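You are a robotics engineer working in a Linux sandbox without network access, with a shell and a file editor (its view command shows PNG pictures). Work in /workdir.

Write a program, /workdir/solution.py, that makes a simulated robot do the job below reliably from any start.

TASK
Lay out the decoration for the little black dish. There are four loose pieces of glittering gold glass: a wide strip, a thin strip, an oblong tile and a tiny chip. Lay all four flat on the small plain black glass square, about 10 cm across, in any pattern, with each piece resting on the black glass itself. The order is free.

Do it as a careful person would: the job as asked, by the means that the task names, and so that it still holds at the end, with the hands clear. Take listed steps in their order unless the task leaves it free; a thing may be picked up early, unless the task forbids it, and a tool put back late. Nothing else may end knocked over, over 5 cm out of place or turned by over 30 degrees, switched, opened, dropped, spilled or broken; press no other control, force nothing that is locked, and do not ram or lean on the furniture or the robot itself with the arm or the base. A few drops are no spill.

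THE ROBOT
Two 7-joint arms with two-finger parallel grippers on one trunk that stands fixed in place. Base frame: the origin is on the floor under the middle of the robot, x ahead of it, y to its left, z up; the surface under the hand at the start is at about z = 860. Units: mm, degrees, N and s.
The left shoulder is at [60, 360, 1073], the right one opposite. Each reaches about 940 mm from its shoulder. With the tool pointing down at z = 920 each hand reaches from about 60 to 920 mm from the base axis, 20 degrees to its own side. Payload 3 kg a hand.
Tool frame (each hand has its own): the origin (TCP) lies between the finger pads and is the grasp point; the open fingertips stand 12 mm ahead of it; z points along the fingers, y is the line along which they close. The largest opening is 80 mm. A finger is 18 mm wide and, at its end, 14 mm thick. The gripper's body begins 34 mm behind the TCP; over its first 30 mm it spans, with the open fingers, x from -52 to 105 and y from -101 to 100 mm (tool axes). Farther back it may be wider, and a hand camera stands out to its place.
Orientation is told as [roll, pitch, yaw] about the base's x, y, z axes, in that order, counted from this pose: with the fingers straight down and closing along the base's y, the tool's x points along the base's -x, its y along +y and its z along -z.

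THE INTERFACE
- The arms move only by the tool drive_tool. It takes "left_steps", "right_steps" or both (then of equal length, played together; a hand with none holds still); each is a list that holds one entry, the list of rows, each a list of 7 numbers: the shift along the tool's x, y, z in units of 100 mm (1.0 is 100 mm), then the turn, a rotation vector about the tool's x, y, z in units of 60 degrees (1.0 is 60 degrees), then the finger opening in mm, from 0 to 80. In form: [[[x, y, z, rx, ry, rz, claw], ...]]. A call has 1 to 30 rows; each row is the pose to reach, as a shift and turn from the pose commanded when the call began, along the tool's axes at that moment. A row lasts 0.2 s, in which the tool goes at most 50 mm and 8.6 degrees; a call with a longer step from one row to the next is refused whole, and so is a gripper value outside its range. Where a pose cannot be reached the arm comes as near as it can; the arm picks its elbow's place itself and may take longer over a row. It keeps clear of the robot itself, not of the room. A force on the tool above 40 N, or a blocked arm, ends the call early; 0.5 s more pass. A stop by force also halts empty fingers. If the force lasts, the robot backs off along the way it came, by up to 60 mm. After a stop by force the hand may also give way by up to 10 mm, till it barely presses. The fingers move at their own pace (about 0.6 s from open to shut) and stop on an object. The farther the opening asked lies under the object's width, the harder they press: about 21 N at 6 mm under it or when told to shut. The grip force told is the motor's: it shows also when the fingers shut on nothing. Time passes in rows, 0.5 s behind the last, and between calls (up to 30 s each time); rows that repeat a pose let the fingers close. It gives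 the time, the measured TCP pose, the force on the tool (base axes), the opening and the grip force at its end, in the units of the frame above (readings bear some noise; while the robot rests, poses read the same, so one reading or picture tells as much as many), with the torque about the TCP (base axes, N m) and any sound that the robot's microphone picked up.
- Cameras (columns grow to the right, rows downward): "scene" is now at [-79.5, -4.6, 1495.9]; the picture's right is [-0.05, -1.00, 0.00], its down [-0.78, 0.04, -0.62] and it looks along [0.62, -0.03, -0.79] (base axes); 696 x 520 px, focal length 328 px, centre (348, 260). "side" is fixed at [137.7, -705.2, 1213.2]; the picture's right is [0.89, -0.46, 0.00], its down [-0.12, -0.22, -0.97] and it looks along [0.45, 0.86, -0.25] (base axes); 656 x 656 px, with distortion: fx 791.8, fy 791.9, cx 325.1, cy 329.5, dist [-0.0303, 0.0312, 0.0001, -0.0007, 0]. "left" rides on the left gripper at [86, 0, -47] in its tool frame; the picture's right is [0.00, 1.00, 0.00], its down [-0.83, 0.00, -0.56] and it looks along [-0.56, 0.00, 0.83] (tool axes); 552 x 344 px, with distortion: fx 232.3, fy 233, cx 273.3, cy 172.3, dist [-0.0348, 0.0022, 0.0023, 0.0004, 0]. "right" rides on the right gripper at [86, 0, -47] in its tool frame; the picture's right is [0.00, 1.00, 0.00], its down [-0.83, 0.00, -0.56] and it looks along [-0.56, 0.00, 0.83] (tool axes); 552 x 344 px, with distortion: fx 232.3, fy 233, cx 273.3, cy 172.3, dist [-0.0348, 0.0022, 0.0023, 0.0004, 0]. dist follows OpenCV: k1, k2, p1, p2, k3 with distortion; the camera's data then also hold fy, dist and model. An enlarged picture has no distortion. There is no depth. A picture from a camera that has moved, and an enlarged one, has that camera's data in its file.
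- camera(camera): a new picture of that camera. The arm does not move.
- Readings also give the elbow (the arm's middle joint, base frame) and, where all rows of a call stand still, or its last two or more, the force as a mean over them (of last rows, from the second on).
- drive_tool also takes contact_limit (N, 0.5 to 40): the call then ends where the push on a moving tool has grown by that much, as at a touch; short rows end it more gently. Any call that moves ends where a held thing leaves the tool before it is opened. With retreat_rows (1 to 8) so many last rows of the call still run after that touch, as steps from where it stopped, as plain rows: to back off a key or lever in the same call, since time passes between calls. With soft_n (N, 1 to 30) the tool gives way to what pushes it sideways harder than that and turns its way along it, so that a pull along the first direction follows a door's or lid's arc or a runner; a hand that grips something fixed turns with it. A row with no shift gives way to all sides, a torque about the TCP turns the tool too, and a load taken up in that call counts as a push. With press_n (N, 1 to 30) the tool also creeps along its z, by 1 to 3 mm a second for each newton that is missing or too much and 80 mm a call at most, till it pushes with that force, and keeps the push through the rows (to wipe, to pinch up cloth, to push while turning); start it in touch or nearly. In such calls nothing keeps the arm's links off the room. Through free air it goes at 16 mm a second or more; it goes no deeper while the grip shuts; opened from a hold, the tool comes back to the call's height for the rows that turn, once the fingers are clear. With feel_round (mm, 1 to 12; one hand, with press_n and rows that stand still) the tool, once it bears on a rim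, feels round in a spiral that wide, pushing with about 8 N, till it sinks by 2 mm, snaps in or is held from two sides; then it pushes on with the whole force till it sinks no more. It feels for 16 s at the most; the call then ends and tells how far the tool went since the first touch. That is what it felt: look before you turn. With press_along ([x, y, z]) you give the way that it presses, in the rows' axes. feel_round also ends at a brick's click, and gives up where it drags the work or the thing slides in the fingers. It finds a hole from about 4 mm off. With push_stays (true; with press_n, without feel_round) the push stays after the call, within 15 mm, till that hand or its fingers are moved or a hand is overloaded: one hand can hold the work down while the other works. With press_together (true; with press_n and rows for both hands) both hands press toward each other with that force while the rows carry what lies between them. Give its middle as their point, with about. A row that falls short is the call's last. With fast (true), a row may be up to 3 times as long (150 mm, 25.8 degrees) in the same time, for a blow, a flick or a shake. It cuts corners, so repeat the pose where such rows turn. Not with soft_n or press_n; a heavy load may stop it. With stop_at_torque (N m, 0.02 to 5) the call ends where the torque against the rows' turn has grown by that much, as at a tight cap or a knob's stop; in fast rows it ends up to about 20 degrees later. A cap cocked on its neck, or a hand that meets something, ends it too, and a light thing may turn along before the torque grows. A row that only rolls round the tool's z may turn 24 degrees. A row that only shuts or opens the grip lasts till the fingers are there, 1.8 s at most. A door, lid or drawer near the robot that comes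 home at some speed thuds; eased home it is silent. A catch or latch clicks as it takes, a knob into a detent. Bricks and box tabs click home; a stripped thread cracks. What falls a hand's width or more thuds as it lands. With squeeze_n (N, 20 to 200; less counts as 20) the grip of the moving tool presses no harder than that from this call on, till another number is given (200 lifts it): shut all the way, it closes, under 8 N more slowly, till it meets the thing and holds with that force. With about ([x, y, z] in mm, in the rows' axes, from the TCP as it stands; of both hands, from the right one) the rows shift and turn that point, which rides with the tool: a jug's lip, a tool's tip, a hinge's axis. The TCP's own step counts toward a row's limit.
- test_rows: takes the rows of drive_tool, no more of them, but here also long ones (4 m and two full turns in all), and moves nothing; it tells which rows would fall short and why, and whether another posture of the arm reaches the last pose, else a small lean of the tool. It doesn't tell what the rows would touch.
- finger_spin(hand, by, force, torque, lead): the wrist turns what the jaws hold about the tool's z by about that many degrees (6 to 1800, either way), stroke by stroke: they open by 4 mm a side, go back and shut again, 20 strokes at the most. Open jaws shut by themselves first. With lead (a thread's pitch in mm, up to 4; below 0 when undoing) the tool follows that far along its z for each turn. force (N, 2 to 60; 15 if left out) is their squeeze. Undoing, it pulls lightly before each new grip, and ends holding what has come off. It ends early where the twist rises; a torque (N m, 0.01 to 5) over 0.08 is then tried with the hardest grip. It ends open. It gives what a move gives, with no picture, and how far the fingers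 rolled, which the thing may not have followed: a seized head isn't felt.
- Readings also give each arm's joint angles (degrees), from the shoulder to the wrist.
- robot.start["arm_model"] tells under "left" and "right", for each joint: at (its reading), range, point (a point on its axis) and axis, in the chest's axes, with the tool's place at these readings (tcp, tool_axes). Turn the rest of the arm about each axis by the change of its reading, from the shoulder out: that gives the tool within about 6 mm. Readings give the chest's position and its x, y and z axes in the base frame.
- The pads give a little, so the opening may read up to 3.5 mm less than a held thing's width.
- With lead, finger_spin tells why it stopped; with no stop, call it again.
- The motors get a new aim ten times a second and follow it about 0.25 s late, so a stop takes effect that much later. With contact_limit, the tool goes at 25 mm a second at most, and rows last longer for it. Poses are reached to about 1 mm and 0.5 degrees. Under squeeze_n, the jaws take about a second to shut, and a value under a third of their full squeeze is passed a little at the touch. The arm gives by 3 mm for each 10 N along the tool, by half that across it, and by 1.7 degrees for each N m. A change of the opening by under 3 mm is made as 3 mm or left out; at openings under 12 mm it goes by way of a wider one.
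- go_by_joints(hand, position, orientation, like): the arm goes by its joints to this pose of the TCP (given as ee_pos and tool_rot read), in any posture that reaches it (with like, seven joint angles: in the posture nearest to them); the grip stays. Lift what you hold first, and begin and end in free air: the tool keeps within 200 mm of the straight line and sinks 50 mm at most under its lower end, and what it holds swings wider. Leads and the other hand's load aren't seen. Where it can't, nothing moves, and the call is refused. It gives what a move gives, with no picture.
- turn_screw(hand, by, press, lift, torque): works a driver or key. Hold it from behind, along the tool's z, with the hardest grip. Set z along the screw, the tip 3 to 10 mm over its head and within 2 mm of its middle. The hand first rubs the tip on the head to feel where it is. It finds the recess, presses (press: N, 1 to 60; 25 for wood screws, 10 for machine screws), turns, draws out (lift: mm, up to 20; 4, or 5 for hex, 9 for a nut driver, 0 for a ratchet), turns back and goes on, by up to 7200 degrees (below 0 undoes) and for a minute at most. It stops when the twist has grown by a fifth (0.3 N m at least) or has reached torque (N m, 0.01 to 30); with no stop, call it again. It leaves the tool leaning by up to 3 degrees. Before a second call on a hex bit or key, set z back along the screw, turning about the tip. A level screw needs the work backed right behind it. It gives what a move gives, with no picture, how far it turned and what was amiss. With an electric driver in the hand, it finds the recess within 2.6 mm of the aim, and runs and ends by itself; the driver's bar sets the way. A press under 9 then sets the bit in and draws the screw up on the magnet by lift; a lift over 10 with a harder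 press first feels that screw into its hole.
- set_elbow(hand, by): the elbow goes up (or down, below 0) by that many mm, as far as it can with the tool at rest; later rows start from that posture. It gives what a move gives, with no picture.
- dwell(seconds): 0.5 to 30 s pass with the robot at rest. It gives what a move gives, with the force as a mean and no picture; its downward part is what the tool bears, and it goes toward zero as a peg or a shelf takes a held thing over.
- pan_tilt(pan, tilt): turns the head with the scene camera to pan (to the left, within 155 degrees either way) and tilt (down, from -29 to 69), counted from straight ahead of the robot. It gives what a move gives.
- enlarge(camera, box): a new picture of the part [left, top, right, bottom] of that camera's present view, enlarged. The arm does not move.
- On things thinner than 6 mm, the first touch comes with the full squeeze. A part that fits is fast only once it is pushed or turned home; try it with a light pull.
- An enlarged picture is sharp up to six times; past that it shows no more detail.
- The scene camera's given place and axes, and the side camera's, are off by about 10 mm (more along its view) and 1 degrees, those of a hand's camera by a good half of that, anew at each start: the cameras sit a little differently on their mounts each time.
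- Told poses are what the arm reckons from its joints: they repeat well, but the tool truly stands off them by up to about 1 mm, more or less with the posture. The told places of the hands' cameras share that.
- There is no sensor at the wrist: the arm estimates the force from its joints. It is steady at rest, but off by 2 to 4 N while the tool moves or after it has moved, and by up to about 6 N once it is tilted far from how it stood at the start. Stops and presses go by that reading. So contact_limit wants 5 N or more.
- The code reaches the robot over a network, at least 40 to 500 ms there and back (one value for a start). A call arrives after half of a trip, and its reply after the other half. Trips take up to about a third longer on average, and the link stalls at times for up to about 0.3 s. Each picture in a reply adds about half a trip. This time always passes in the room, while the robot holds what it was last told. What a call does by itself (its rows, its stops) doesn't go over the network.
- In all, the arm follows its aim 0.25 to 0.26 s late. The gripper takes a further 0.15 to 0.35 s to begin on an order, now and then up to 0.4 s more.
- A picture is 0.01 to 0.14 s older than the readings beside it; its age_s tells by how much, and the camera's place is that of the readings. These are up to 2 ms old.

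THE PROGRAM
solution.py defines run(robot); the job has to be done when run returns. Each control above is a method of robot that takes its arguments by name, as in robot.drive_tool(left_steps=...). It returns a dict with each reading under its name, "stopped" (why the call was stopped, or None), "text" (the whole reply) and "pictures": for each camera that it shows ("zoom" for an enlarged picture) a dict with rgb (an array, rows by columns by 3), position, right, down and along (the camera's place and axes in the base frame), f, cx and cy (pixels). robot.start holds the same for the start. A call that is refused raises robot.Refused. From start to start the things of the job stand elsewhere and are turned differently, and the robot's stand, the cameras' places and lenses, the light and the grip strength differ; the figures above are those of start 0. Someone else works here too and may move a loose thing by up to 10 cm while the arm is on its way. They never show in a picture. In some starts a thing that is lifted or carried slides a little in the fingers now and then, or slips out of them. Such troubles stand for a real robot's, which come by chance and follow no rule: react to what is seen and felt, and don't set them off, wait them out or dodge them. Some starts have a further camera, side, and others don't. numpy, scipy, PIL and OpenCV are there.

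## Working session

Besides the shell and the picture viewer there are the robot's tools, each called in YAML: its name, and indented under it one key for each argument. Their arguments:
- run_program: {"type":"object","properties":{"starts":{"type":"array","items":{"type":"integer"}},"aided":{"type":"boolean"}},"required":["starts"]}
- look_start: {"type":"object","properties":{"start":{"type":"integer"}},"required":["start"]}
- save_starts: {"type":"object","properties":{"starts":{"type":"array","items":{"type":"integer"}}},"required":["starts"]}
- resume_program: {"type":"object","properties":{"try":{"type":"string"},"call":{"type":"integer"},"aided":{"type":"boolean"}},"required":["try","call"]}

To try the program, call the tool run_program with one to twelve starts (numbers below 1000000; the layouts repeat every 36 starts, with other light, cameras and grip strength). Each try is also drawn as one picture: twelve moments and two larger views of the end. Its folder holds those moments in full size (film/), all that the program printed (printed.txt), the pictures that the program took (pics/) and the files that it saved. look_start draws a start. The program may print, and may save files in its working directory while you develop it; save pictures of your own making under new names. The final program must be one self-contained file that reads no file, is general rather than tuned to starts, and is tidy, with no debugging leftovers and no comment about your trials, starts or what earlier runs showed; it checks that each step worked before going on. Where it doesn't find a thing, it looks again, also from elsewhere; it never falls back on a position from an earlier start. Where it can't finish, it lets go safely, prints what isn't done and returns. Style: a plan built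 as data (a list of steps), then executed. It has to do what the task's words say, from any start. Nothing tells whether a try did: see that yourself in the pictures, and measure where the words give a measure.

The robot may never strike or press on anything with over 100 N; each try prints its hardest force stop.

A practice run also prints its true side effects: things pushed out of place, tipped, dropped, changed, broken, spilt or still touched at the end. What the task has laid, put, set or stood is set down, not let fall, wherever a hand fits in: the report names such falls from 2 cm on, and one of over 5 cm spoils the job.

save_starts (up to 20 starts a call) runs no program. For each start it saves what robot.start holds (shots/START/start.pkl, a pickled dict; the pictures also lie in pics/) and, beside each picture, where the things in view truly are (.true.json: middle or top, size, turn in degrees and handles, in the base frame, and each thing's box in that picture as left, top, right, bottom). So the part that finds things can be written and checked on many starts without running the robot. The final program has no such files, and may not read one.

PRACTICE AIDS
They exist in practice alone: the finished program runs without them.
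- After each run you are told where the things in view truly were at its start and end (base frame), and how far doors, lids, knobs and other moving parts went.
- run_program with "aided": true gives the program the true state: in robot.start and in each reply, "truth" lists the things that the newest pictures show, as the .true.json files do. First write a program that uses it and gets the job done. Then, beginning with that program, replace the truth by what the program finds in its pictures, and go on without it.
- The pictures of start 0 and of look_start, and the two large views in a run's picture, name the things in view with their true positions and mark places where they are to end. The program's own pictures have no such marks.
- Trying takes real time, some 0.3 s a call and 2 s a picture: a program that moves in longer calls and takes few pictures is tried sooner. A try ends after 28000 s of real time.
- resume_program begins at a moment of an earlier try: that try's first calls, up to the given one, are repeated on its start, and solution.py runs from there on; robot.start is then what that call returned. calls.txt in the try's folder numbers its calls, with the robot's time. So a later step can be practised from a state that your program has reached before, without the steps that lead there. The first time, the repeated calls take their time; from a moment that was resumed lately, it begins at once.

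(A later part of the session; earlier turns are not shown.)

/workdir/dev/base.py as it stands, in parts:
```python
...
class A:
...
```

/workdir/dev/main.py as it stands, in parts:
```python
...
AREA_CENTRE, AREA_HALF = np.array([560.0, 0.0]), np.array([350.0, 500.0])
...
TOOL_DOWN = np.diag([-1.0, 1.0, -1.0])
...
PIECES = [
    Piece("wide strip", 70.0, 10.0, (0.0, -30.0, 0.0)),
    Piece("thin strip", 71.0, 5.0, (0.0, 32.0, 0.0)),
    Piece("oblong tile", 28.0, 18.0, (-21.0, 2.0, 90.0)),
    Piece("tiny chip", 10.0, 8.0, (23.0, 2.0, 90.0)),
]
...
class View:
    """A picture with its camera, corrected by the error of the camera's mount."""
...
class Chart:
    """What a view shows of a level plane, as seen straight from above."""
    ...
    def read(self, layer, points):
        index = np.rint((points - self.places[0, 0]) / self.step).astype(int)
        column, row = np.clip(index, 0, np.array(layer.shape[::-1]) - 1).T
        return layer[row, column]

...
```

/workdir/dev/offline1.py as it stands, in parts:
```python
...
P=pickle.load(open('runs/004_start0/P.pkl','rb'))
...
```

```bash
    spots = []
    for label in range(1, count):
        patch = labels == label
        points = chart.places[patch & chart.gold]
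        if 12 < len(points) * chart.step ** 2 < 2500 and np.ptp(points, axis=0).max() < 150:
            around = cv2.dilate(patch.astype(np.uint8), np.ones((7, 7))).astype(bool) & ~patch
            spots.append((chart.dark[around].mean(), points.mean(axis=0)))
    return [place for _, place in sorted(spots, key=lambda spot: -spot[0])]


def match_square(chart):
    """A black patch of the square's size with the blue bench around it, roughly placed."""
    layer = (chart.dark | chart.gold).astype(float) - chart.blue
    if (layer > 0).sum() * chart.step ** 2 < 0.3 * SQUARE_SIDE ** 2:
        return None
    rect = chart.best_match(layer, SQUARE_SIDE, SQUARE_SIDE, (2.0, 10.0), 90)
    outside = rect.outside(chart.places)
    within, around = chart.shown & (outside < -3), chart.shown & (outside > 3) & (outside < 10)
    if within.sum() * chart.step ** 2 < 0.4 * SQUARE_SIDE ** 2 or not around.any():
        return None
    return rect if layer[within].mean() > 0.55 and layer[around].mean() < -0.3 else None


def edge_height(view, square, normal):
    """The outline is the glass's lower edge where the camera sees its side, else the upper."""
    return BENCH if (view.position[:2] - square.centre) @ normal > square.length / 2 else SQUARE_TOP


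def trace_edges(view, square):
    """For each side of the square, the rays (camera axes) to where black turns to blue."""
    across, edges = np.arange(-7, 7.01, 0.25), []
    for side in range(4):
        frame = replace(square, angle=square.angle + 90 * side)
        z = edge_height(view, square, frame.axes[0])
        local = grid(square.length / 2 + across, np.arange(-45, 46, 2.5))
        rgb, shown = view.sample(at_height(frame.world(local), z))
        level, blue = rgb[..., 2], is_blue(rgb)
        points = []
        for row in np.flatnonzero(shown.all(axis=1)):
            steps = np.flatnonzero(blue[row, 8:-8] & ~blue[row, 7:-9]) + 8
            if len(steps) == 0:
                continue
            near = slice(steps[0] - 8, steps[0] + 9)
            profile = level[row, near]
            if profile[-1] > 1.8 * profile[0] + 10 and blue[row, near][-1]:
                edge = np.interp((profile[0] + profile[-1]) / 2, np.maximum.accumulate(profile), across[near])
                points.append((square.length / 2 + edge, local[row, 0, 1]))
        rays = at_height(frame.world(np.reshape(points, (-1, 2))), z) - view.position
        edges.append(rays @ view.axes)
    return edges


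def edge_misses(view, edges, square):
    """How far each traced point lies off its side of the square."""
    misses = []
    for side, rays in enumerate(edges):
        normal, rays = heading(square.angle + 90 * side), rays @ view.axes.T
        reach = (edge_height(view, square, normal) - view.position[2]) / rays[:, 2:]
        misses.append((view.position[:2] + reach * rays[:, :2] - square.centre) @ normal - square.length / 2)
    return misses


def measure_square(view, near, search):
    """The square as a view shows it near a place, named by the sides that it had there."""
    rough = match_square(Chart(view, near.centre, SQUARE_SIDE * 0.8 + search, SQUARE_TOP, 2.0))
    if rough is None:
        return None
    square = replace(rough, angle=near.angle + wrap(rough.angle - near.angle, 90))
    for _ in range(2):
        edges = trace_edges(view, square)

        def misses(pose):
            return np.concatenate(edge_misses(view, edges, replace(square, centre=pose[:2], angle=pose[2])))

        if min(len(edges[0]) + len(edges[2]), len(edges[1]) + len(edges[3])) < 8:
            return None
        pose = least_squares(misses, [*square.centre, square.angle], loss="soft_l1", f_scale=0.3).x
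        square = replace(square, centre=pose[:2], angle=pose[2])
    return square


def solve_mount(sightings):
    """The error of a hand camera's mount that makes its sightings of the square agree."""
    traced = [(view, trace_edges(view, square)) for view, square in sightings]
    first = sightings[0][1]

    def unpack(values):
        return values[:6], replace(first, centre=values[6:8], angle=values[8], length=values[9], width=values[9])

    def misses(values):
        mount, square = unpack(values)
        return [np.concatenate(edge_misses(view.remounted(mount), edges, square)) for view, edges in traced]

    def residuals(values):
        prior = (values - start)[[0, 1, 2, 3, 4, 5, 9]] / [6, 6, 6, 0.7, 0.7, 0.7, 0.5]
        return np.concatenate(misses(values) + [prior])

    start = np.array([0, 0, 0, 0, 0, 0, *first.centre, first.angle, SQUARE_SIDE])
    values = least_squares(residuals, start, loss="soft_l1", f_scale=0.5).x
    mount, square = unpack(values)
    worst = max(np.median(np.abs(view_misses)) for view_misses in misses(values))
    return mount, replace(square, length=SQUARE_SIDE, width=SQUARE_SIDE), worst


def triangulate(first, second):
    """A piece and the height of its top from two sightings (view, rect at PIECE_TOP); None if it moved."""
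    (view_a, rect_a), (view_b, rect_b) = first, second
    slope = view_b.slope_to(rect_b.centre, PIECE_TOP)
    parallax = view_a.slope_to(rect_a.centre, PIECE_TOP) - slope
    apart = rect_b.centre - rect_a.centre
    rise = parallax @ apart / (parallax @ parallax + 0.02)
    if distance(apart, rise * parallax) > 2.5 or not -5 < rise < 8:
        return None
    return replace(rect_b, centre=rect_b.centre + rise * slope), PIECE_TOP + rise


def held_offset(view, grip, tcp, expected):
    """How far ahead of the TCP, along the yaw, the middle of the held piece shows; None if it doesn't."""
    frame = Rect(tcp[:2], grip.yaw, 0, 0)
    along = np.arange(-75, 75, 0.5)
    points = frame.world(grid(along, np.linspace(-0.25, 0.25, 5) * grip.span))
    rgb, shown = view.sample(at_height(points, tcp[2] - TIP + GLASS))
    red, blue = rgb[..., 0].mean(axis=0), rgb[..., 2].mean(axis=0)
    gold = np.where(shown.any(axis=0), np.where(red - blue > 0.45 * red + 4, 1.0, -1.0), 0.0)

    def score(offset):
        beyond = np.abs(along - offset) - grip.depth / 2
        return gold[beyond < 0].sum() - gold[(beyond > 0) & (beyond < 3)].sum() - 0.1 * abs(offset - expected)

    reach = grip.depth / 2 + FINGER_WIDTH / 2
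    offset = max(np.arange(-reach, reach, 0.5), key=score)
    return offset if (gold[np.abs(along - offset) < grip.depth / 2] > 0).mean() > 0.4 else None


# ------------------------------------------------- choosing grips and places

class Ground:
    """What lies around a piece, from several views: glare shows in one, a thing in all."""

    def __init__(self, views, rect, top):
        charts = [Chart(view, rect.centre, rect.length / 2 + 35, top, 0.5) for view in views]
        self.chart, self.rect = charts[0], rect
        own = rect.outside(self.chart.places) < 1.5
        levels = np.min([np.where(c.shown, 1 + c.pale.astype(int) - c.blue, 3) for c in charts], axis=0)
        self.levels = np.where(levels == 3, 0, levels)
        others = np.any([chart.gold for chart in charts], axis=0) & ~own
        self.to_gold = self.chart.distance_to(solid(others, 3))
        beside = rect.outside(self.chart.places) > 3
        self.to_step = [self.chart.distance_to(solid((self.levels > level) & beside, 5)) for level in range(3)]

    def clearances(self, grip):
        """The fingers' room to other gold glass, and to ground higher than the piece lies on."""
        near = Rect(grip.centre, grip.yaw, FINGER_WIDTH, grip.span + 12).samples()
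        near = near[self.rect.outside(near) > 3]
        level = int(np.percentile(self.chart.read(self.levels, near), 35))
        points = np.vstack([finger.samples() for finger in grip.fingers()])
        return self.chart.read(self.to_gold, points).min(), self.chart.read(self.to_step[level], points).min()


def solid(mask, cells):
    """The mask without specks and hairlines."""
    return cv2.morphologyEx(mask.astype(np.uint8), cv2.MORPH_OPEN, np.ones((cells, cells))).astype(bool)


def choose_grip(rect, ground, failed, arm):
    """The most central pinch across the piece for which the fingers have room."""
    options = []
    for turn, span, depth in ((0, rect.width, rect.length), (90, rect.length, rect.width)):
        limit = abs(depth - FINGER_WIDTH) / 2 + 1
        for shift, gap in product(np.linspace(-limit, limit, 2 * int(limit / 1.5) + 3), (5.0, 3.5)):
            centre = rect.centre + shift * heading(rect.angle + turn)
            grip = Grip(centre, arm.easy_yaw(centre, rect.angle + turn), span, depth,
                        min(span + 2 * gap, WIDEST_OPENING))
            to_gold, to_step = ground.clearances(grip)
            cost = (3 * abs(shift) / limit + 0.08 * (span - rect.width) + 0.01 * turn + (5 - gap)
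                    + 4 * shortfall(to_gold, 4) ** 2 + 1.5 * shortfall(to_step, 3.5) ** 2
                    + 25 * sum(grip.is_near(other) for other in failed)
                    + shortfall(FULL_REACH - 15, arm.reach(centre)))
            options.append((cost, grip))
    return min(options, key=lambda option: option[0])[1]


def choose_place(piece, grip, offset, square, others, arm):
    """The grip's pose that puts the piece in its slot, or as near to it as there is room."""
    turn = 0 if grip.span == piece.width else 90
    slot, options = np.array(piece.slot[:2]), []
    steps = np.arange(-72, 73, 4.0)
    for shift, extra in product(grid(steps, steps).reshape(-1, 2), (0, 90)):
        rect = Rect(square.world(slot + shift), square.angle + piece.slot[2] + extra, piece.length, piece.width)
        margin = square.length / 2 - np.abs(square.local(rect.world(grid([-1, 1], [-1, 1]) * rect.half))).max()
        if margin < 4:
            continue
        yaw = arm.easy_yaw(rect.centre, rect.angle + turn)
        pose = replace(grip, centre=rect.centre - offset * heading(yaw), yaw=yaw)
        to_piece = min((rect.gap_to(other) for other in others), default=np.inf)
        to_fingers = min((other.gap_to(finger) for other in others for finger in pose.fingers()), default=np.inf)
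        cost = (0.1 * np.linalg.norm(shift) + extra / 30 + 0.3 * shortfall(margin, 10) ** 2
                + 0.5 * shortfall(to_piece, 8) ** 2 + 2 * shortfall(to_fingers, 3) ** 2
                + shortfall(FULL_REACH - 5, arm.reach(pose.centre)))
        options.append((cost, pose, rect))
    return min(options, key=lambda option: option[0])[1:]


# ------------------------------------------------------------------ the arms

class Link:
    """Passes calls to the robot and keeps its newest readings."""

    def __init__(self, robot):
        self.robot, self.readings = robot, dict(robot.start)

    def call(self, control, **arguments):
        try:
            reply = getattr(self.robot, control)(**arguments)
        except self.robot.Refused as refusal:
            raise Setback(f"{control} was refused: {refusal}") from refusal
        self.readings.update(reply)
        return reply

    def picture(self, camera, box=None):
        if box is None:
            return self.call("camera", camera=camera)["pictures"][camera]
        return self.call("enlarge", camera=camera, box=box)["pictures"]["zoom"]


class Arm:
    """One arm, its fingers always pointing straight down, and its camera."""

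    def __init__(self, link, side):
        self.link, self.side = link, side
        self.shoulder = np.array(SHOULDERS[side])
        self.claw = WIDEST_OPENING
        self.mount, self.calibrated = np.zeros(6), False
        self.lens = link.readings["pictures"][side]
        self.lens_in_tool = {axis: self.lens[axis] @ self.axes for axis in ("right", "down", "along")}
        self.lens_offset = (self.lens["position"] - self.position) @ self.axes

    @property
    def position(self):
        return np.array(self.link.readings[f"{self.side}_ee_pos"], float)

    @property
    def axes(self):
        return Rotation.from_euler("xyz", self.link.readings[f"{self.side}_tool_rot"], degrees=True).as_matrix() @ TOOL_DOWN

    @property
    def yaw(self):
        bearing = self.bearing(self.position[:2])
        return bearing + wrap(self.link.readings[f"{self.side}_tool_rot"][2] - bearing)

    @property
    def opening(self):
        return self.link.readings[f"{self.side}_opening"]

    def reach(self, place):
        return distance(place, self.shoulder)

    def bearing(self, place):
        x, y = place - self.shoulder
        return float(np.degrees(np.arctan2(y, x)))

    def easy_yaw(self, place, angle):
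        """Of the two yaws along this angle, the one that twists the wrist least."""
        return self.bearing(place) + wrap(angle - self.bearing(place), 180)

    def drive(self, shifts, turns, **options):
        rows = [[*(np.asarray(shift) @ self.axes / 100).tolist(), *(np.asarray(turn) / 60).tolist(), float(self.claw)]
                for shift, turn in zip(shifts, turns)]
        return self.link.call("drive_tool", **{f"{self.side}_steps": [rows]}, **options)["stopped"]

    def move(self, place=None, z=None, yaw=None, pace=40.0):
        """Goes straight to a pose, pace mm a row, and checks that it got there."""
        start, start_yaw = self.position, self.yaw
        goal = np.append(start[:2] if place is None else place, start[2] if z is None else z)
        yaw = start_yaw if yaw is None else yaw
        if abs(yaw - start_yaw) > 170:
            self.move((start + goal)[:2] / 2, (start + goal)[2] / 2, (start_yaw + yaw) / 2, pace)
            return self.move(goal[:2], goal[2], yaw, pace)
        count = min(29, 1 + int(max(distance(start, goal) / pace, abs(yaw - start_yaw) / 7.5)))
        shares = [row / count for row in range(1, count + 1)] + [1.0]
        level = Rotation.from_euler("z", yaw, degrees=True).as_matrix() @ TOOL_DOWN
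        turn = Rotation.from_matrix(self.axes.T @ level).as_rotvec(degrees=True)
        stopped = self.drive([share * (goal - start) for share in shares], [share * turn for share in shares])
        if stopped or distance(self.position, goal) > 8:
            raise Setback(f"the {self.side} hand did not get to {goal.round()}: {stopped or 'out of reach'}")

    def travel(self, place, z, yaw):
        """Moves the empty hand: up first, then over, then down."""
        cruise = max(z, LOOK_Z) if distance(place, self.position[:2]) > 150 else max(z, HOVER_Z)
        if self.position[2] < min(cruise, LOOK_Z) - 10:
            self.move(z=min(cruise, LOOK_Z), pace=25)
        self.move(place, cruise, yaw)
        if z < cruise:
            self.move(place, z, yaw, pace=25)

    def aim(self, target, turn, lag, z):
        """Puts the camera lag mm short of a target, as far as the arm reaches."""
        yaw = self.bearing(target) + turn
        place = target + (self.lens_offset[0] - lag) * heading(yaw)
        place = self.shoulder + (place - self.shoulder) * min(1.0, LOOK_REACH / self.reach(place))
        self.travel(place, z, yaw)

    def park(self):
        place = np.array(PARKING[self.side])
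        if distance(self.position, [*place, PARK_Z]) > 20:
            self.travel(place, PARK_Z, self.bearing(place))

    def set_claw(self, opening):
        self.claw = opening
        self.drive(np.zeros((3, 3)), np.zeros((3, 3)))

    def touch_down(self, surface):
        """Lowers the hand till it touches; gives the fingertips' height. An early stop is felt again."""
        for limit in (5, 6, 7):
            fall = self.position[2] - TIP - (surface - 7)
            depths = np.linspace(0, fall, int(np.clip(fall, 2, 30)) + 1)[1:]
            stopped = self.drive(np.outer(depths, [0, 0, -1]), np.zeros((len(depths), 3)), contact_limit=limit)
            if not stopped:
                raise Setback("the fingers found no surface")
            if self.position[2] - TIP < surface + 1.2:
                break
        return self.position[2] - TIP

    def look(self, area=None, z=PIECE_TOP):
        """A view from the hand, enlarged to an area of the bench if one is given."""
        box = None
        if area is not None:
            pose = {axis: self.axes @ way for axis, way in self.lens_in_tool.items()}
            whole = View({**self.lens, **pose, "position": self.position + self.axes @ self.lens_offset}, self.mount)
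            box = whole.box_around(at_height(area.samples(10), z))
        picture = self.link.picture(self.side, box)
        return View(picture, self.mount, (self.position, self.axes, self.opening))


# ------------------------------------------------------------------- the job

class Job:
    """What is known about the bench, and the steps that the plan is made of."""

    def __init__(self, robot):
        self.link = Link(robot)
        self.arms = [Arm(self.link, side) for side in ("left", "right")]
        self.arm = None
        self.square = None
        self.leads = {piece: [] for piece in PIECES}  # where to look for each piece first
        self.laid = {}  # pieces on the square, and where
        self.placed = set()  # pieces whose last move was a proper set-down on the square
        self.failed_grips = []
        self.sighting = None  # view and rect of the piece to be picked
        self.stopover = None  # where it is passed on, if no arm reaches both it and the square
        self.grip, self.offset, self.holding = None, 0.0, False

    # Looking around.

    def park(self, _=None):
        for arm in sorted(self.arms, key=lambda arm: arm is not self.arm):
            arm.park()

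    def head_view(self, pan=0.0, tilt=46.0):
        self.park()
        self.link.call("pan_tilt", pan=pan, tilt=tilt)
        return View(self.link.picture("scene"))

    def head_charts(self, step):
        """Charts of the work area from the head: the whole of it, then enlarged parts."""
        whole = self.head_view()
        yield Chart(whole, AREA_CENTRE, AREA_HALF, PIECE_TOP, step)
        half = AREA_HALF / (2, 3)
        for index in product((1, -1), (0, -2, 2)):
            part = Rect(AREA_CENTRE + half * index, 0, *(2 * half)).grown(60)
            box = whole.box_around(at_height(part.samples(100), PIECE_TOP))
            if box is not None:
                self.park()
                yield Chart(View(self.link.picture("scene", box)), part.centre, part.half, PIECE_TOP, step)

    def hand_charts(self, step):
        """Charts of the work area from the hands, held high over it."""
        for x, y in product((620, 380), (0, -280, 280)):
            place = np.array([x, y], float)
            self.use_arm([place]).aim(place, 0, 150, PARK_Z - 50)
            yield Chart(self.arm.look(), place, 230, PIECE_TOP, step)

    def search_charts(self, step):
        yield from self.head_charts(step)
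        yield from self.hand_charts(step)

    def use_arm(self, places):
        """Takes the arm that reaches these places best, and parks the other one."""
        def strain(arm):
            reaches = [arm.reach(place) for place in places]
            stretch = max(shortfall(min(reaches), EASY_REACH[0]), shortfall(EASY_REACH[1], max(reaches)))
            return stretch + 10 * shortfall(FULL_REACH - 15, max(reaches)) - 40 * arm.calibrated

        arm = min(self.arms, key=strain)
        for other in self.arms:
            if other is not arm:
                other.park()
        self.arm = arm
        return arm

    # The square.

    def note_square(self, square):
        if self.square is not None:
            self.laid = {piece: rect.moved_with(self.square, square) for piece, rect in self.laid.items()}
        self.square = square

    def find_square(self, _=None):
        for chart in self.search_charts(3.0):
            square = match_square(chart)
            if square is not None:
                old = square.angle if self.square is None else self.square.angle
                return self.note_square(replace(square, angle=old + wrap(square.angle - old, 90)))
        raise Setback("the black square is not to be seen")

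    def sight_square(self, turn, lag, z):
        """Looks at the square with the empty hand; searches anew if it has gone."""
        for _ in range(3):
            self.arm.aim(self.square.centre, turn, lag, z)
            view = self.arm.look(self.square.grown(30), SQUARE_TOP)
            square = measure_square(view, self.square, 30)
            if square is None:
                arm = self.arm
                self.find_square()
                self.park()
                self.arm = arm
                continue
            moved = distance(square.centre, self.square.centre)
            self.note_square(square)
            if moved < 25:
                return view, square
        raise Setback("the black square does not show clearly from the hand")

    def calibrate(self):
        """Finds how the camera in use truly sits on its hand, from views of the square."""
        arm = self.arm
        arm.claw = WIDEST_OPENING
        mount, square, worst = solve_mount([self.sight_square(*view) for view in CALIBRATION_VIEWS])
        if worst > 1.2:
            raise Setback("the views of the square do not agree")
        arm.mount, arm.calibrated = mount, True
        self.note_square(square)

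    # The steps for one piece.

    def sight_pieces(self, place):
        """Looks down on a place with the arm that suits it; notes every piece seen there."""
        arm = self.use_arm([place, self.square.centre])
        if arm.reach(place) > FULL_REACH:
            arm = self.use_arm([place])
        if not arm.calibrated:
            self.calibrate()
        arm.aim(place, 0, 70, LOOK_Z)
        view = arm.look(Rect(place, arm.yaw, 150, 170))
        found = find_pieces(Chart(view, place, 110, PIECE_TOP, 0.5))
        for piece, rect in found.items():
            self.leads[piece] = [rect.centre]
        return view, found

    def places_to_search(self, piece):
        yield from list(self.leads[piece])
        visited = []
        for chart in self.search_charts(1.5):
            for place in gold_spots(chart):
                known = visited + [rect.centre for rect in self.laid.values()]
                if min(arm.reach(place) for arm in self.arms) < FULL_REACH + 30 and all(distance(place, k) > 25 for k in known):
                    visited.append(place)
                    yield place
        yield self.square.centre

    def locate(self, piece):
        self.laid.pop(piece, None)
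        self.placed.discard(piece)
        for place in self.places_to_search(piece):
            view, found = self.sight_pieces(place)
            if piece in found and distance(found[piece].centre, place) > 25:
                view, found = self.sight_pieces(found[piece].centre)
            if piece in found:
                self.sighting = (view, found[piece])
                return
        raise Setback(f"the {piece.name} is not to be seen")

    def plan_route(self, piece):
        """If the arm at the piece can't reach the square, finds free bench that both arms reach."""
        self.stopover = None
        if self.arm.reach(self.square.centre) > FULL_REACH - 10:
            chart = Chart(self.head_view(), AREA_CENTRE, AREA_HALF, SQUARE_TOP, 3.0)
            room = np.maximum(chart.distance_to(~chart.blue), chart.distance_to(~chart.dark))
            for arm in self.arms:
                room[np.linalg.norm(chart.places - arm.shoulder, axis=-1) > EASY_REACH[1]] = 0
            if room.max() < 60:
                raise Setback("there is no free place to pass the piece to the other hand")
            self.stopover = chart.places[np.unravel_index(room.argmax(), room.shape)]

    def approach(self, piece):
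        """Hovers over the best grip and measures the piece again from there."""
        arm, (first_view, rect), top = self.arm, self.sighting, PIECE_TOP
        views = [first_view]
        grip = choose_grip(rect, Ground(views, rect, top), self.failed_grips, arm)
        for _ in range(3):
            arm.claw = grip.opening
            arm.travel(grip.centre, HOVER_Z, grip.yaw)
            views.append(arm.look(rect.grown(28), top))
            seen = find_pieces(Chart(views[-1], rect.centre, piece.length / 2 + 30, PIECE_TOP, 0.5)).get(piece)
            measured = seen and triangulate(self.sighting, (views[-1], seen))
            if not measured:
                self.failed_grips.append(grip)
                raise Setback(f"the {piece.name} does not show where it was")
            rect, top = measured
            hover, grip = grip, choose_grip(rect, Ground(views, rect, top), self.failed_grips, arm)
            if grip.is_near(hover):
                break
        self.grip, self.top = grip, top
        self.offset = float((rect.centre - grip.centre) @ heading(grip.yaw))

    def pick(self, piece):
        arm, grip = self.arm, self.grip
        self.failed_grips.append(grip)
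        arm.claw = grip.opening
        arm.move(grip.centre, HOVER_Z - 10, grip.yaw, pace=15)
        arm.move(grip.centre, max(self.top, PIECE_TOP) + TIP + 6, grip.yaw, pace=8)
        if arm.touch_down(self.top - GLASS) > self.top - 0.8:
            raise Setback(f"a finger came down on something beside the {piece.name}")
        arm.set_claw(0)
        self.check_hold(piece)
        self.holding = True
        arm.move(z=max(CARRY_Z, arm.position[2] + 8), pace=4)
        self.measure_hold(piece)
        self.failed_grips.pop()

    def check_hold(self, piece):
        slack = 2.0 if piece.length - piece.width < 4 else 0.0
        if not max(self.grip.span - 3.5 - slack, 2.0) < self.arm.opening < self.grip.span + 1.5 + slack:
            raise Setback(f"the fingers do not hold the {piece.name} by its edges")

    def measure_hold(self, piece):
        """Checks that the piece is in the fingers and sees whether it has slid in them."""
        arm = self.arm
        self.check_hold(piece)
        grip = replace(self.grip, yaw=arm.yaw)
        held = Rect(arm.position[:2] + self.offset * heading(grip.yaw), grip.yaw, grip.depth, grip.span)
        view = arm.look(held.grown(20), arm.position[2] - TIP + GLASS)
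        offset = held_offset(view, grip, arm.position, self.offset)
        if offset is not None:
            self.offset = offset

    def carry(self, piece):
        """Takes the piece over its place, following the square if that has been moved."""
        arm = self.arm
        if self.stopover is not None:
            arm.move(self.stopover, CARRY_Z, arm.bearing(self.stopover), pace=25)
            self.set_down(piece)
            raise Setback(f"the {piece.name} is passed on to the other hand")
        pose = self.place_for(piece)
        for _ in range(4):
            if arm.reach(pose.centre) > FULL_REACH:
                raise Setback("the square is out of this arm's reach")
            arm.move(pose.centre, CARRY_Z, pose.yaw, pace=25)
            self.measure_hold(piece)
            square = measure_square(arm.look(), self.square, 110)
            if square is None:
                arm.move(pose.centre - 90 * heading(pose.yaw), CARRY_Z + 10, pace=25)
                square = measure_square(arm.look(), self.square, 110)
            if square is None:
                self.square_lost = True
                raise Setback("the black square is no longer where it was")
            self.note_square(square)
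            pose = self.place_for(piece)
            if distance(pose.centre, arm.position[:2]) < 5 and abs(pose.yaw - arm.yaw) < 5:
                return arm.move(pose.centre, CARRY_Z - 4, pose.yaw, pace=8)
        raise Setback("the place on the square does not settle")

    def place_for(self, piece):
        return choose_place(piece, self.grip, self.offset, self.square, list(self.laid.values()), self.arm)[0]

    def set_down(self, piece):
        arm = self.arm
        self.check_hold(piece)
        arm.touch_down(SQUARE_TOP)
        self.check_hold(piece)
        self.release(piece)
        self.placed.add(piece)

    def release(self, piece):
        arm = self.arm
        self.leads[piece].insert(0, arm.position[:2] + self.offset * heading(arm.yaw))
        self.holding = False
        arm.set_claw(self.grip.opening)
        arm.move(z=HOVER_Z, pace=8)

    def confirm(self, piece):
        self.inspect()
        if piece not in self.laid:
            raise Setback(f"the {piece.name} does not lie free on the square")

    def inspect(self, _=None):
        """Sees which of the pieces that were set down lie whole on the square, clear of each other."""
        found = {}
        for turn, lag, z in ((0, 75, LOOK_Z - 30), (60, 100, 945), (-60, 100, 945)):
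            view, square = self.sight_square(turn, lag, z)
            found = {**find_pieces(Chart(view, square.centre, 90, PIECE_TOP, 0.5)), **found}
            if self.placed <= set(found):
                break
        for piece, rect in found.items():
            self.leads[piece] = [rect.centre]
        self.laid = {piece: rect for piece, rect in found.items()
                     if piece in self.placed and rect.margin_in(square) > 2
                     and all(rect.gap_to(found[other]) > 0.5 for other in found if other != piece)}

    def recover(self, piece):
        """After a setback: puts back what the hand holds, or notes where it let go, and frees the hand."""
        arm = self.arm
        if self.holding and arm.opening > 1.5:
            arm.move(z=CARRY_Z, pace=8)
            arm.move(self.grip.centre, CARRY_Z, self.grip.yaw, pace=25)
            arm.touch_down(self.top - GLASS)
            self.release(piece)
        elif self.holding:
            self.leads[piece].insert(0, arm.position[:2] + self.offset * heading(arm.yaw))
            self.holding = False
        elif arm is not None and arm.claw == 0:
            arm.set_claw(self.grip.opening)
        if arm is not None and arm.position[2] < HOVER_Z - 5:
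            arm.move(z=HOVER_Z, pace=8)
        if getattr(self, "square_lost", False):
            self.square_lost = False
            self.find_square()


# ------------------------------------------------------------------ the plan

@dataclass(frozen=True)
class Task:
    title: str
    steps: tuple
    piece: Piece = None


def laying(piece):
    steps = (Job.locate, Job.plan_route, Job.approach, Job.pick, Job.carry, Job.set_down, Job.confirm)
    return Task(f"lay the {piece.name}", steps, piece)


def attempt(job, task):
    """Runs a task's steps, and begins it anew after a setback."""
    for _ in range(TRIES_PER_TASK):
        try:
            for step in task.steps:
                step(job, task.piece)
            print(f"done: {task.title}")
            return True
        except Setback as setback:
            print(f"setback ({task.title}): {setback}")
            try:
                job.recover(task.piece)
            except Setback as second:
                print(f"setback (freeing the hand): {second}")
    return False


def run(robot):
    job = Job(robot)
    review = Task("look over the square", (Job.inspect,))
    if attempt(job, Task("find the square", (Job.find_square,))):
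        for _ in range(1 + REPAIR_ROUNDS):
            plan = [laying(piece) for piece in PIECES if piece not in job.laid]
            for task in plan:
                attempt(job, task)
            if len(job.laid) == len(PIECES):
                break
    attempt(job, Task("take the hands away", (Job.park,)))
    missing = [piece.name for piece in PIECES if piece not in job.laid]
    print(f"not done: {', '.join(missing)}" if missing else "all four pieces lie flat on the black square")
E
cat > dev/offline1.py <<'E'
import sys,pickle,json,glob,time; sys.path.insert(0,'dev')
from main import *
P=pickle.load(open('runs/004_start0/P.pkl','rb'))
print(P['top0'].keys())
def V(n,m=np.zeros(6)):
    r=P[n]; pic=list(r['pictures'].values())[0]
    R=Rotation.from_euler('xyz',r['right_tool_rot'],degrees=True).as_matrix()@TOOL_DOWN
    return View(pic,m,(np.array(r['right_ee_pos']),R,r['right_opening']))
near=Rect(np.array([347.,111]),51,100,100)
S=[]
for k in range(4):
    t=time.time(); v=V(f'sq{k}'); s=measure_square(v,near,30); print(s,time.time()-t); S.append((v,s))
t=time.time(); m,s,w=solve_mount(S); print(m.round(2),s,w,time.time()-t)
for n in ['sq0','sq1','sq2','sq3','over0','over1','over2','over3','put0','put3','end']:
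    t=time.time(); s=measure_square(V(n,m),near,110); print(n,s and (s.centre.round(1),round(s.angle,1)),round(time.time()-t,2))
for i,c in enumerate([(647,-143),(675,15),(663,37),(663,17)]):
    out=[]
    for n in ('top','hover'):
        t=time.time(); v=V(f'{n}{i}',m); f=find_pieces(Chart(v,np.array(c,float),70,866,.5)); print(n,i,[(p.name,r.centre.round(1),round(r.angle,1)) for p,r in f.items()],round(time.time()-t,2))
        out.append((v,f.get(PIECES[i])))
    if all(o[1] for o in out): print('  tri',triangulate(*out))
    for n in ('lift','over'):
        r=P[f'{n}{i}']; p=PIECES[i]
        print('  held',held_offset(V(f'{n}{i}',m),Grip(None,r['right_tool_rot'][2],p.width,p.length,0),np.array(r['right_ee_pos']),0))
f=find_pieces(Chart(V('end',m),near.centre,90,866,.5)); print([(p.name,r.centre.round(1),round(r.angle,1)) for p,r in f.items()])
E
python3 dev/offline1.py
cat > dev/offline2.py <<'E'
import sys,pickle,json,glob,time; sys.path.insert(0,'dev')
from main import *
for s in range(36):
    d=pickle.load(open(f'shots/{s}/start.pkl','rb'))
    T={t['name']:t for t in json.load(open(f'shots/{s}/pics/000_scene.true.json'))['things']}
    v=View(d['pictures']['scene']); t=time.time()
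    sq=match_square(Chart(v,AREA_CENTRE,AREA_HALF,866,3.))
    sp=gold_spots(Chart(v,AREA_CENTRE,AREA_HALF,866,1.5))
    q=T['black glass square']
    def rank(n):
        if n not in T or not sp: return None
        dd=[distance(p,T[n]['centre'][:2]) for p in sp]; return int(np.argmin(dd)),round(min(dd))
    print(s,sq and (round(distance(sq.centre,q['centre'][:2])),round(wrap(sq.angle-q['yaw'],90))),len(sp),rank('wide dichroic glass strip'),rank('thin dichroic glass strip'),round(time.time()-t,2))
E
python3 dev/offline2.py
```

```text
dict_keys(['stopped', 'text', '1.93 times; it has an f, cx and cy of its own', 'truth', 'pictures'])
0 (17, 0) 3 (1, 13) (0, 30) 0.22
1 (15, 0) 1 (0, 537) (0, 491) 0.18
2 (6, 0) 3 (0, 11) (1, 23) 0.17
3 (14, 5) 3 (0, 17) (1, 20) 0.18
4 (18, -1) 3 (0, 21) (1, 36) 0.18
5 (21, 3) 3 (0, 29) (1, 35) 0.18
6 (10, 3) 5 (0, 12) (1, 21) 0.17
7 (28, 4) 4 (0, 41) (1, 31) 0.16
8 (10, 5) 3 (1, 7) (0, 15) 0.16
9 (16, 2) 3 (0, 20) (1, 28) 0.17
10 (11, 0) 3 (0, 23) (1, 28) 0.15
11 (9, -2) 5 (3, 3) (0, 10) 0.21
12 (5, 1) 6 (0, 5) (1, 16) 0.19
13 (5, 2) 3 (0, 21) (1, 15) 0.16
14 (14, 0) 5 (0, 15) (1, 11) 0.16
15 (8, 0) 2 (0, 16) (1, 11) 0.17
16 (24, -3) 3 (1, 26) (0, 42) 0.16
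17 (7, 2) 2 (0, 5) (1, 14) 0.16
18 (28, -3) 2 (0, 32) (1, 21) 0.17
19 (7, -5) 3 (1, 5) (0, 17) 0.15
20 (7, 2) 3 (1, 400) (1, 467) 0.17
21 (16, -2) 4 (0, 29) (1, 36) 0.16
22 (6, 5) 3 (0, 8) (1, 5) 0.18
23 (21, 1) 3 (0, 15) (1, 25) 0.17
24 (26, -5) 4 (1, 14) (0, 24) 0.18
25 (21, 7) 1 (0, 488) (0, 440) 0.17
26 (32, 1) 3 (0, 35) (1, 47) 0.18
27 (37, 0) 4 (0, 51) (1, 52) 0.18
28 (18, 0) 2 (0, 25) (1, 35) 0.18
29 (12, 3) 2 (1, 16) (0, 15) 0.16
30 (19, 2) 2 (1, 25) (0, 10) 0.17
31 (3, 6) 3 (0, 5) (1, 9) 0.16
32 (12, 1) 3 (1, 20) (0, 24) 0.2
33 (9, -5) 3 (1, 21) (0, 28) 0.19
34 (13, 4) 3 (1, 22) (0, 5) 0.16
35 (17, 0) 2 (0, 154) (0, 23) 0.18Traceback (most recent call last):
  File "/workdir/dev/offline1.py", line 12, in <module>
    t=time.time(); v=V(f'sq{k}'); s=measure_square(v,near,30); print(s,time.time()-t); S.append((v,s))
                     ~^^^^^^^^^^
  File "/workdir/dev/offline1.py", line 7, in V
    R=Rotation.from_euler('xyz',r['right_tool_rot'],degrees=True).as_matrix()@TOOL_DOWN
                                ~^^^^^^^^^^^^^^^^^^
KeyError: 'right_tool_rot'
```

```bash
cd /workdir; python3 - <<'E'
s=open('dev/offline1.py').read()
s=s.replace('''    R=Rotation.from_euler('xyz',r['right_tool_rot'],degrees=True).as_matrix()@TOOL_DOWN
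    return View(pic,m,(np.array(r['right_ee_pos']),R,r['right_opening']))''','''    A=np.column_stack([pic[k] for k in ('right','down','along')]); B=np.array([[0,1,0],[-.8275,0,-.5615],[-.5615,0,.8275]]).T
    R=A@B.T; p=pic['position']-R@[86,0,-47.5]
    op={'sq':60,'en':80}.get(n[:2]) or PIECES[int(n[-1])].width+(9 if n[:3] in('top','hov','put') else -1.3)
    r['right_ee_pos']=p; r['right_tool_rot']=Rotation.from_matrix(R@TOOL_DOWN).as_euler('xyz',degrees=True)
    return View(pic,m,(p,R,op))''').replace("r=P[f'{n}{i}']; p=PIECES[i]","V(f'{n}{i}'); r=P[f'{n}{i}']; p=PIECES[i]")
open('dev/offline1.py','w').write(s)
E
python3 dev/offline1.py; python3 - <<'E'
import sys,pickle; sys.path.insert(0,'dev')
from main import *
for s in (1,20,25):
    d=pickle.load(open(f'shots/{s}/start.pkl','rb')); c=Chart(View(d['pictures']['scene']),AREA_CENTRE,AREA_HALF,866,1.5)
    n,l,st,ce=cv2.connectedComponentsWithStats(cv2.dilate(c.gold.astype(np.uint8),np.ones((3,3))))
    print(s,[(int((c.gold&(l==i)).sum()*2.25),st[i,2:4]*1.5) for i in range(1,n)])
E
```

```text
dict_keys(['stopped', 'text', '1.93 times; it has an f, cx and cy of its own', 'truth', 'pictures'])
Rect(centre=array([350.83014008, 109.54669306]), angle=np.float64(51.909076982435835), length=100.0, width=100.0) 0.06331133842468262
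Rect(centre=array([348.23867164, 107.36130035]), angle=np.float64(51.93634947700243), length=100.0, width=100.0) 0.0627281665802002
Rect(centre=array([351.08937104, 113.40800872]), angle=np.float64(52.040431487545035), length=100.0, width=100.0) 0.06430220603942871
Rect(centre=array([345.98976006, 115.85664123]), angle=np.float64(51.95150189596466), length=100.0, width=100.0) 0.06509542465209961
[ 0.34 -3.81 -3.62 -0.15  0.36  0.41] Rect(centre=array([346.76676115, 111.4954017 ]), angle=np.float64(51.63159161848435), length=100.0, width=100.0) 0.09857470016239489 0.06450033187866211
sq0 (array([346.6, 111.5]), np.float64(51.6)) 0.07
sq1 (array([346.8, 111.5]), np.float64(51.7)) 0.08
sq2 (array([346.8, 111.6]), np.float64(51.7)) 0.07
sq3 (array([346.8, 111.5]), np.float64(51.6)) 0.08
over0 (array([346.4, 111.9]), np.float64(51.8)) 0.07
over1 (array([347.2, 112. ]), np.float64(51.4)) 0.08
over2 (array([347.1, 112.1]), np.float64(51.3)) 0.08
over3 (array([346.7, 111.1]), np.float64(51.7)) 0.08
put0 (array([346.7, 111.7]), np.float64(51.7)) 0.07
put3 (array([346.8, 111.5]), np.float64(51.6)) 0.07
end (array([346.5, 111.2]), np.float64(51.6)) 0.08
top 0 [('wide strip', array([ 647. , -142.1]), np.float64(56.8))] 0.21
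hover 0 [('wide strip', array([ 646.9, -142.4]), np.float64(56.9))] 0.2
  tri (Rect(centre=array([ 647.09867778, -142.05457314]), angle=np.float64(56.868850803154416), length=70.0, width=10.0), np.float64(865.6966192352937))
  held -1.5
  held -1.5
top 1 [('tiny chip', array([662.7,  16.7]), np.float64(168.0))] 0.57
hover 1 [] 0.2
  held 24.5
  held 44.0
top 2 [('oblong tile', array([663.2,  38.2]), np.float64(59.4)), ('tiny chip', array([663.1,  17.6]), np.float64(165.0))] 0.31
hover 2 [('oblong tile', array([663. ,  37.8]), np.float64(58.5)), ('tiny chip', array([663. ,  17.5]), np.float64(168.0))] 0.3
  tri (Rect(centre=array([663.33761984,  38.31705029]), angle=np.float64(58.50773826673097), length=28.0, width=18.0), np.float64(865.4628985123848))
  held -6.5
  held -1.0
top 3 [('tiny chip', array([662.9,  17.2]), np.float64(168.0))] 0.06
hover 3 [('tiny chip', array([663.1,  17.4]), np.float64(168.0))] 0.05
  tri (Rect(centre=array([662.85441119,  17.47606448]), angle=np.float64(168.0), length=10.0, width=8.0), np.float64(866.2402561740129))
  held -2.0
  held -1.0
[('wide strip', array([370.6,  93.7]), np.float64(51.4)), ('oblong tile', array([336.1,  91.2]), np.float64(-38.5)), ('thin strip', array([322.4, 132.3]), np.float64(51.3)), ('tiny chip', array([362.4, 130.6]), np.float64(135.0))]
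1 [(2787, array([ 84., 105.])), (339, array([13.5, 42. ]))]
20 [(402, array([12. , 52.5])), (3676, array([136.5,  67.5])), (9, array([6., 6.])), (4, array([4.5, 6. ])), (652, array([27. , 67.5])), (15, array([7.5, 7.5])), (11, array([6., 6.]))]
25 [(2787, array([112.5,  81. ])), (4, array([4.5, 6. ])), (472, array([18., 51.]))]
```

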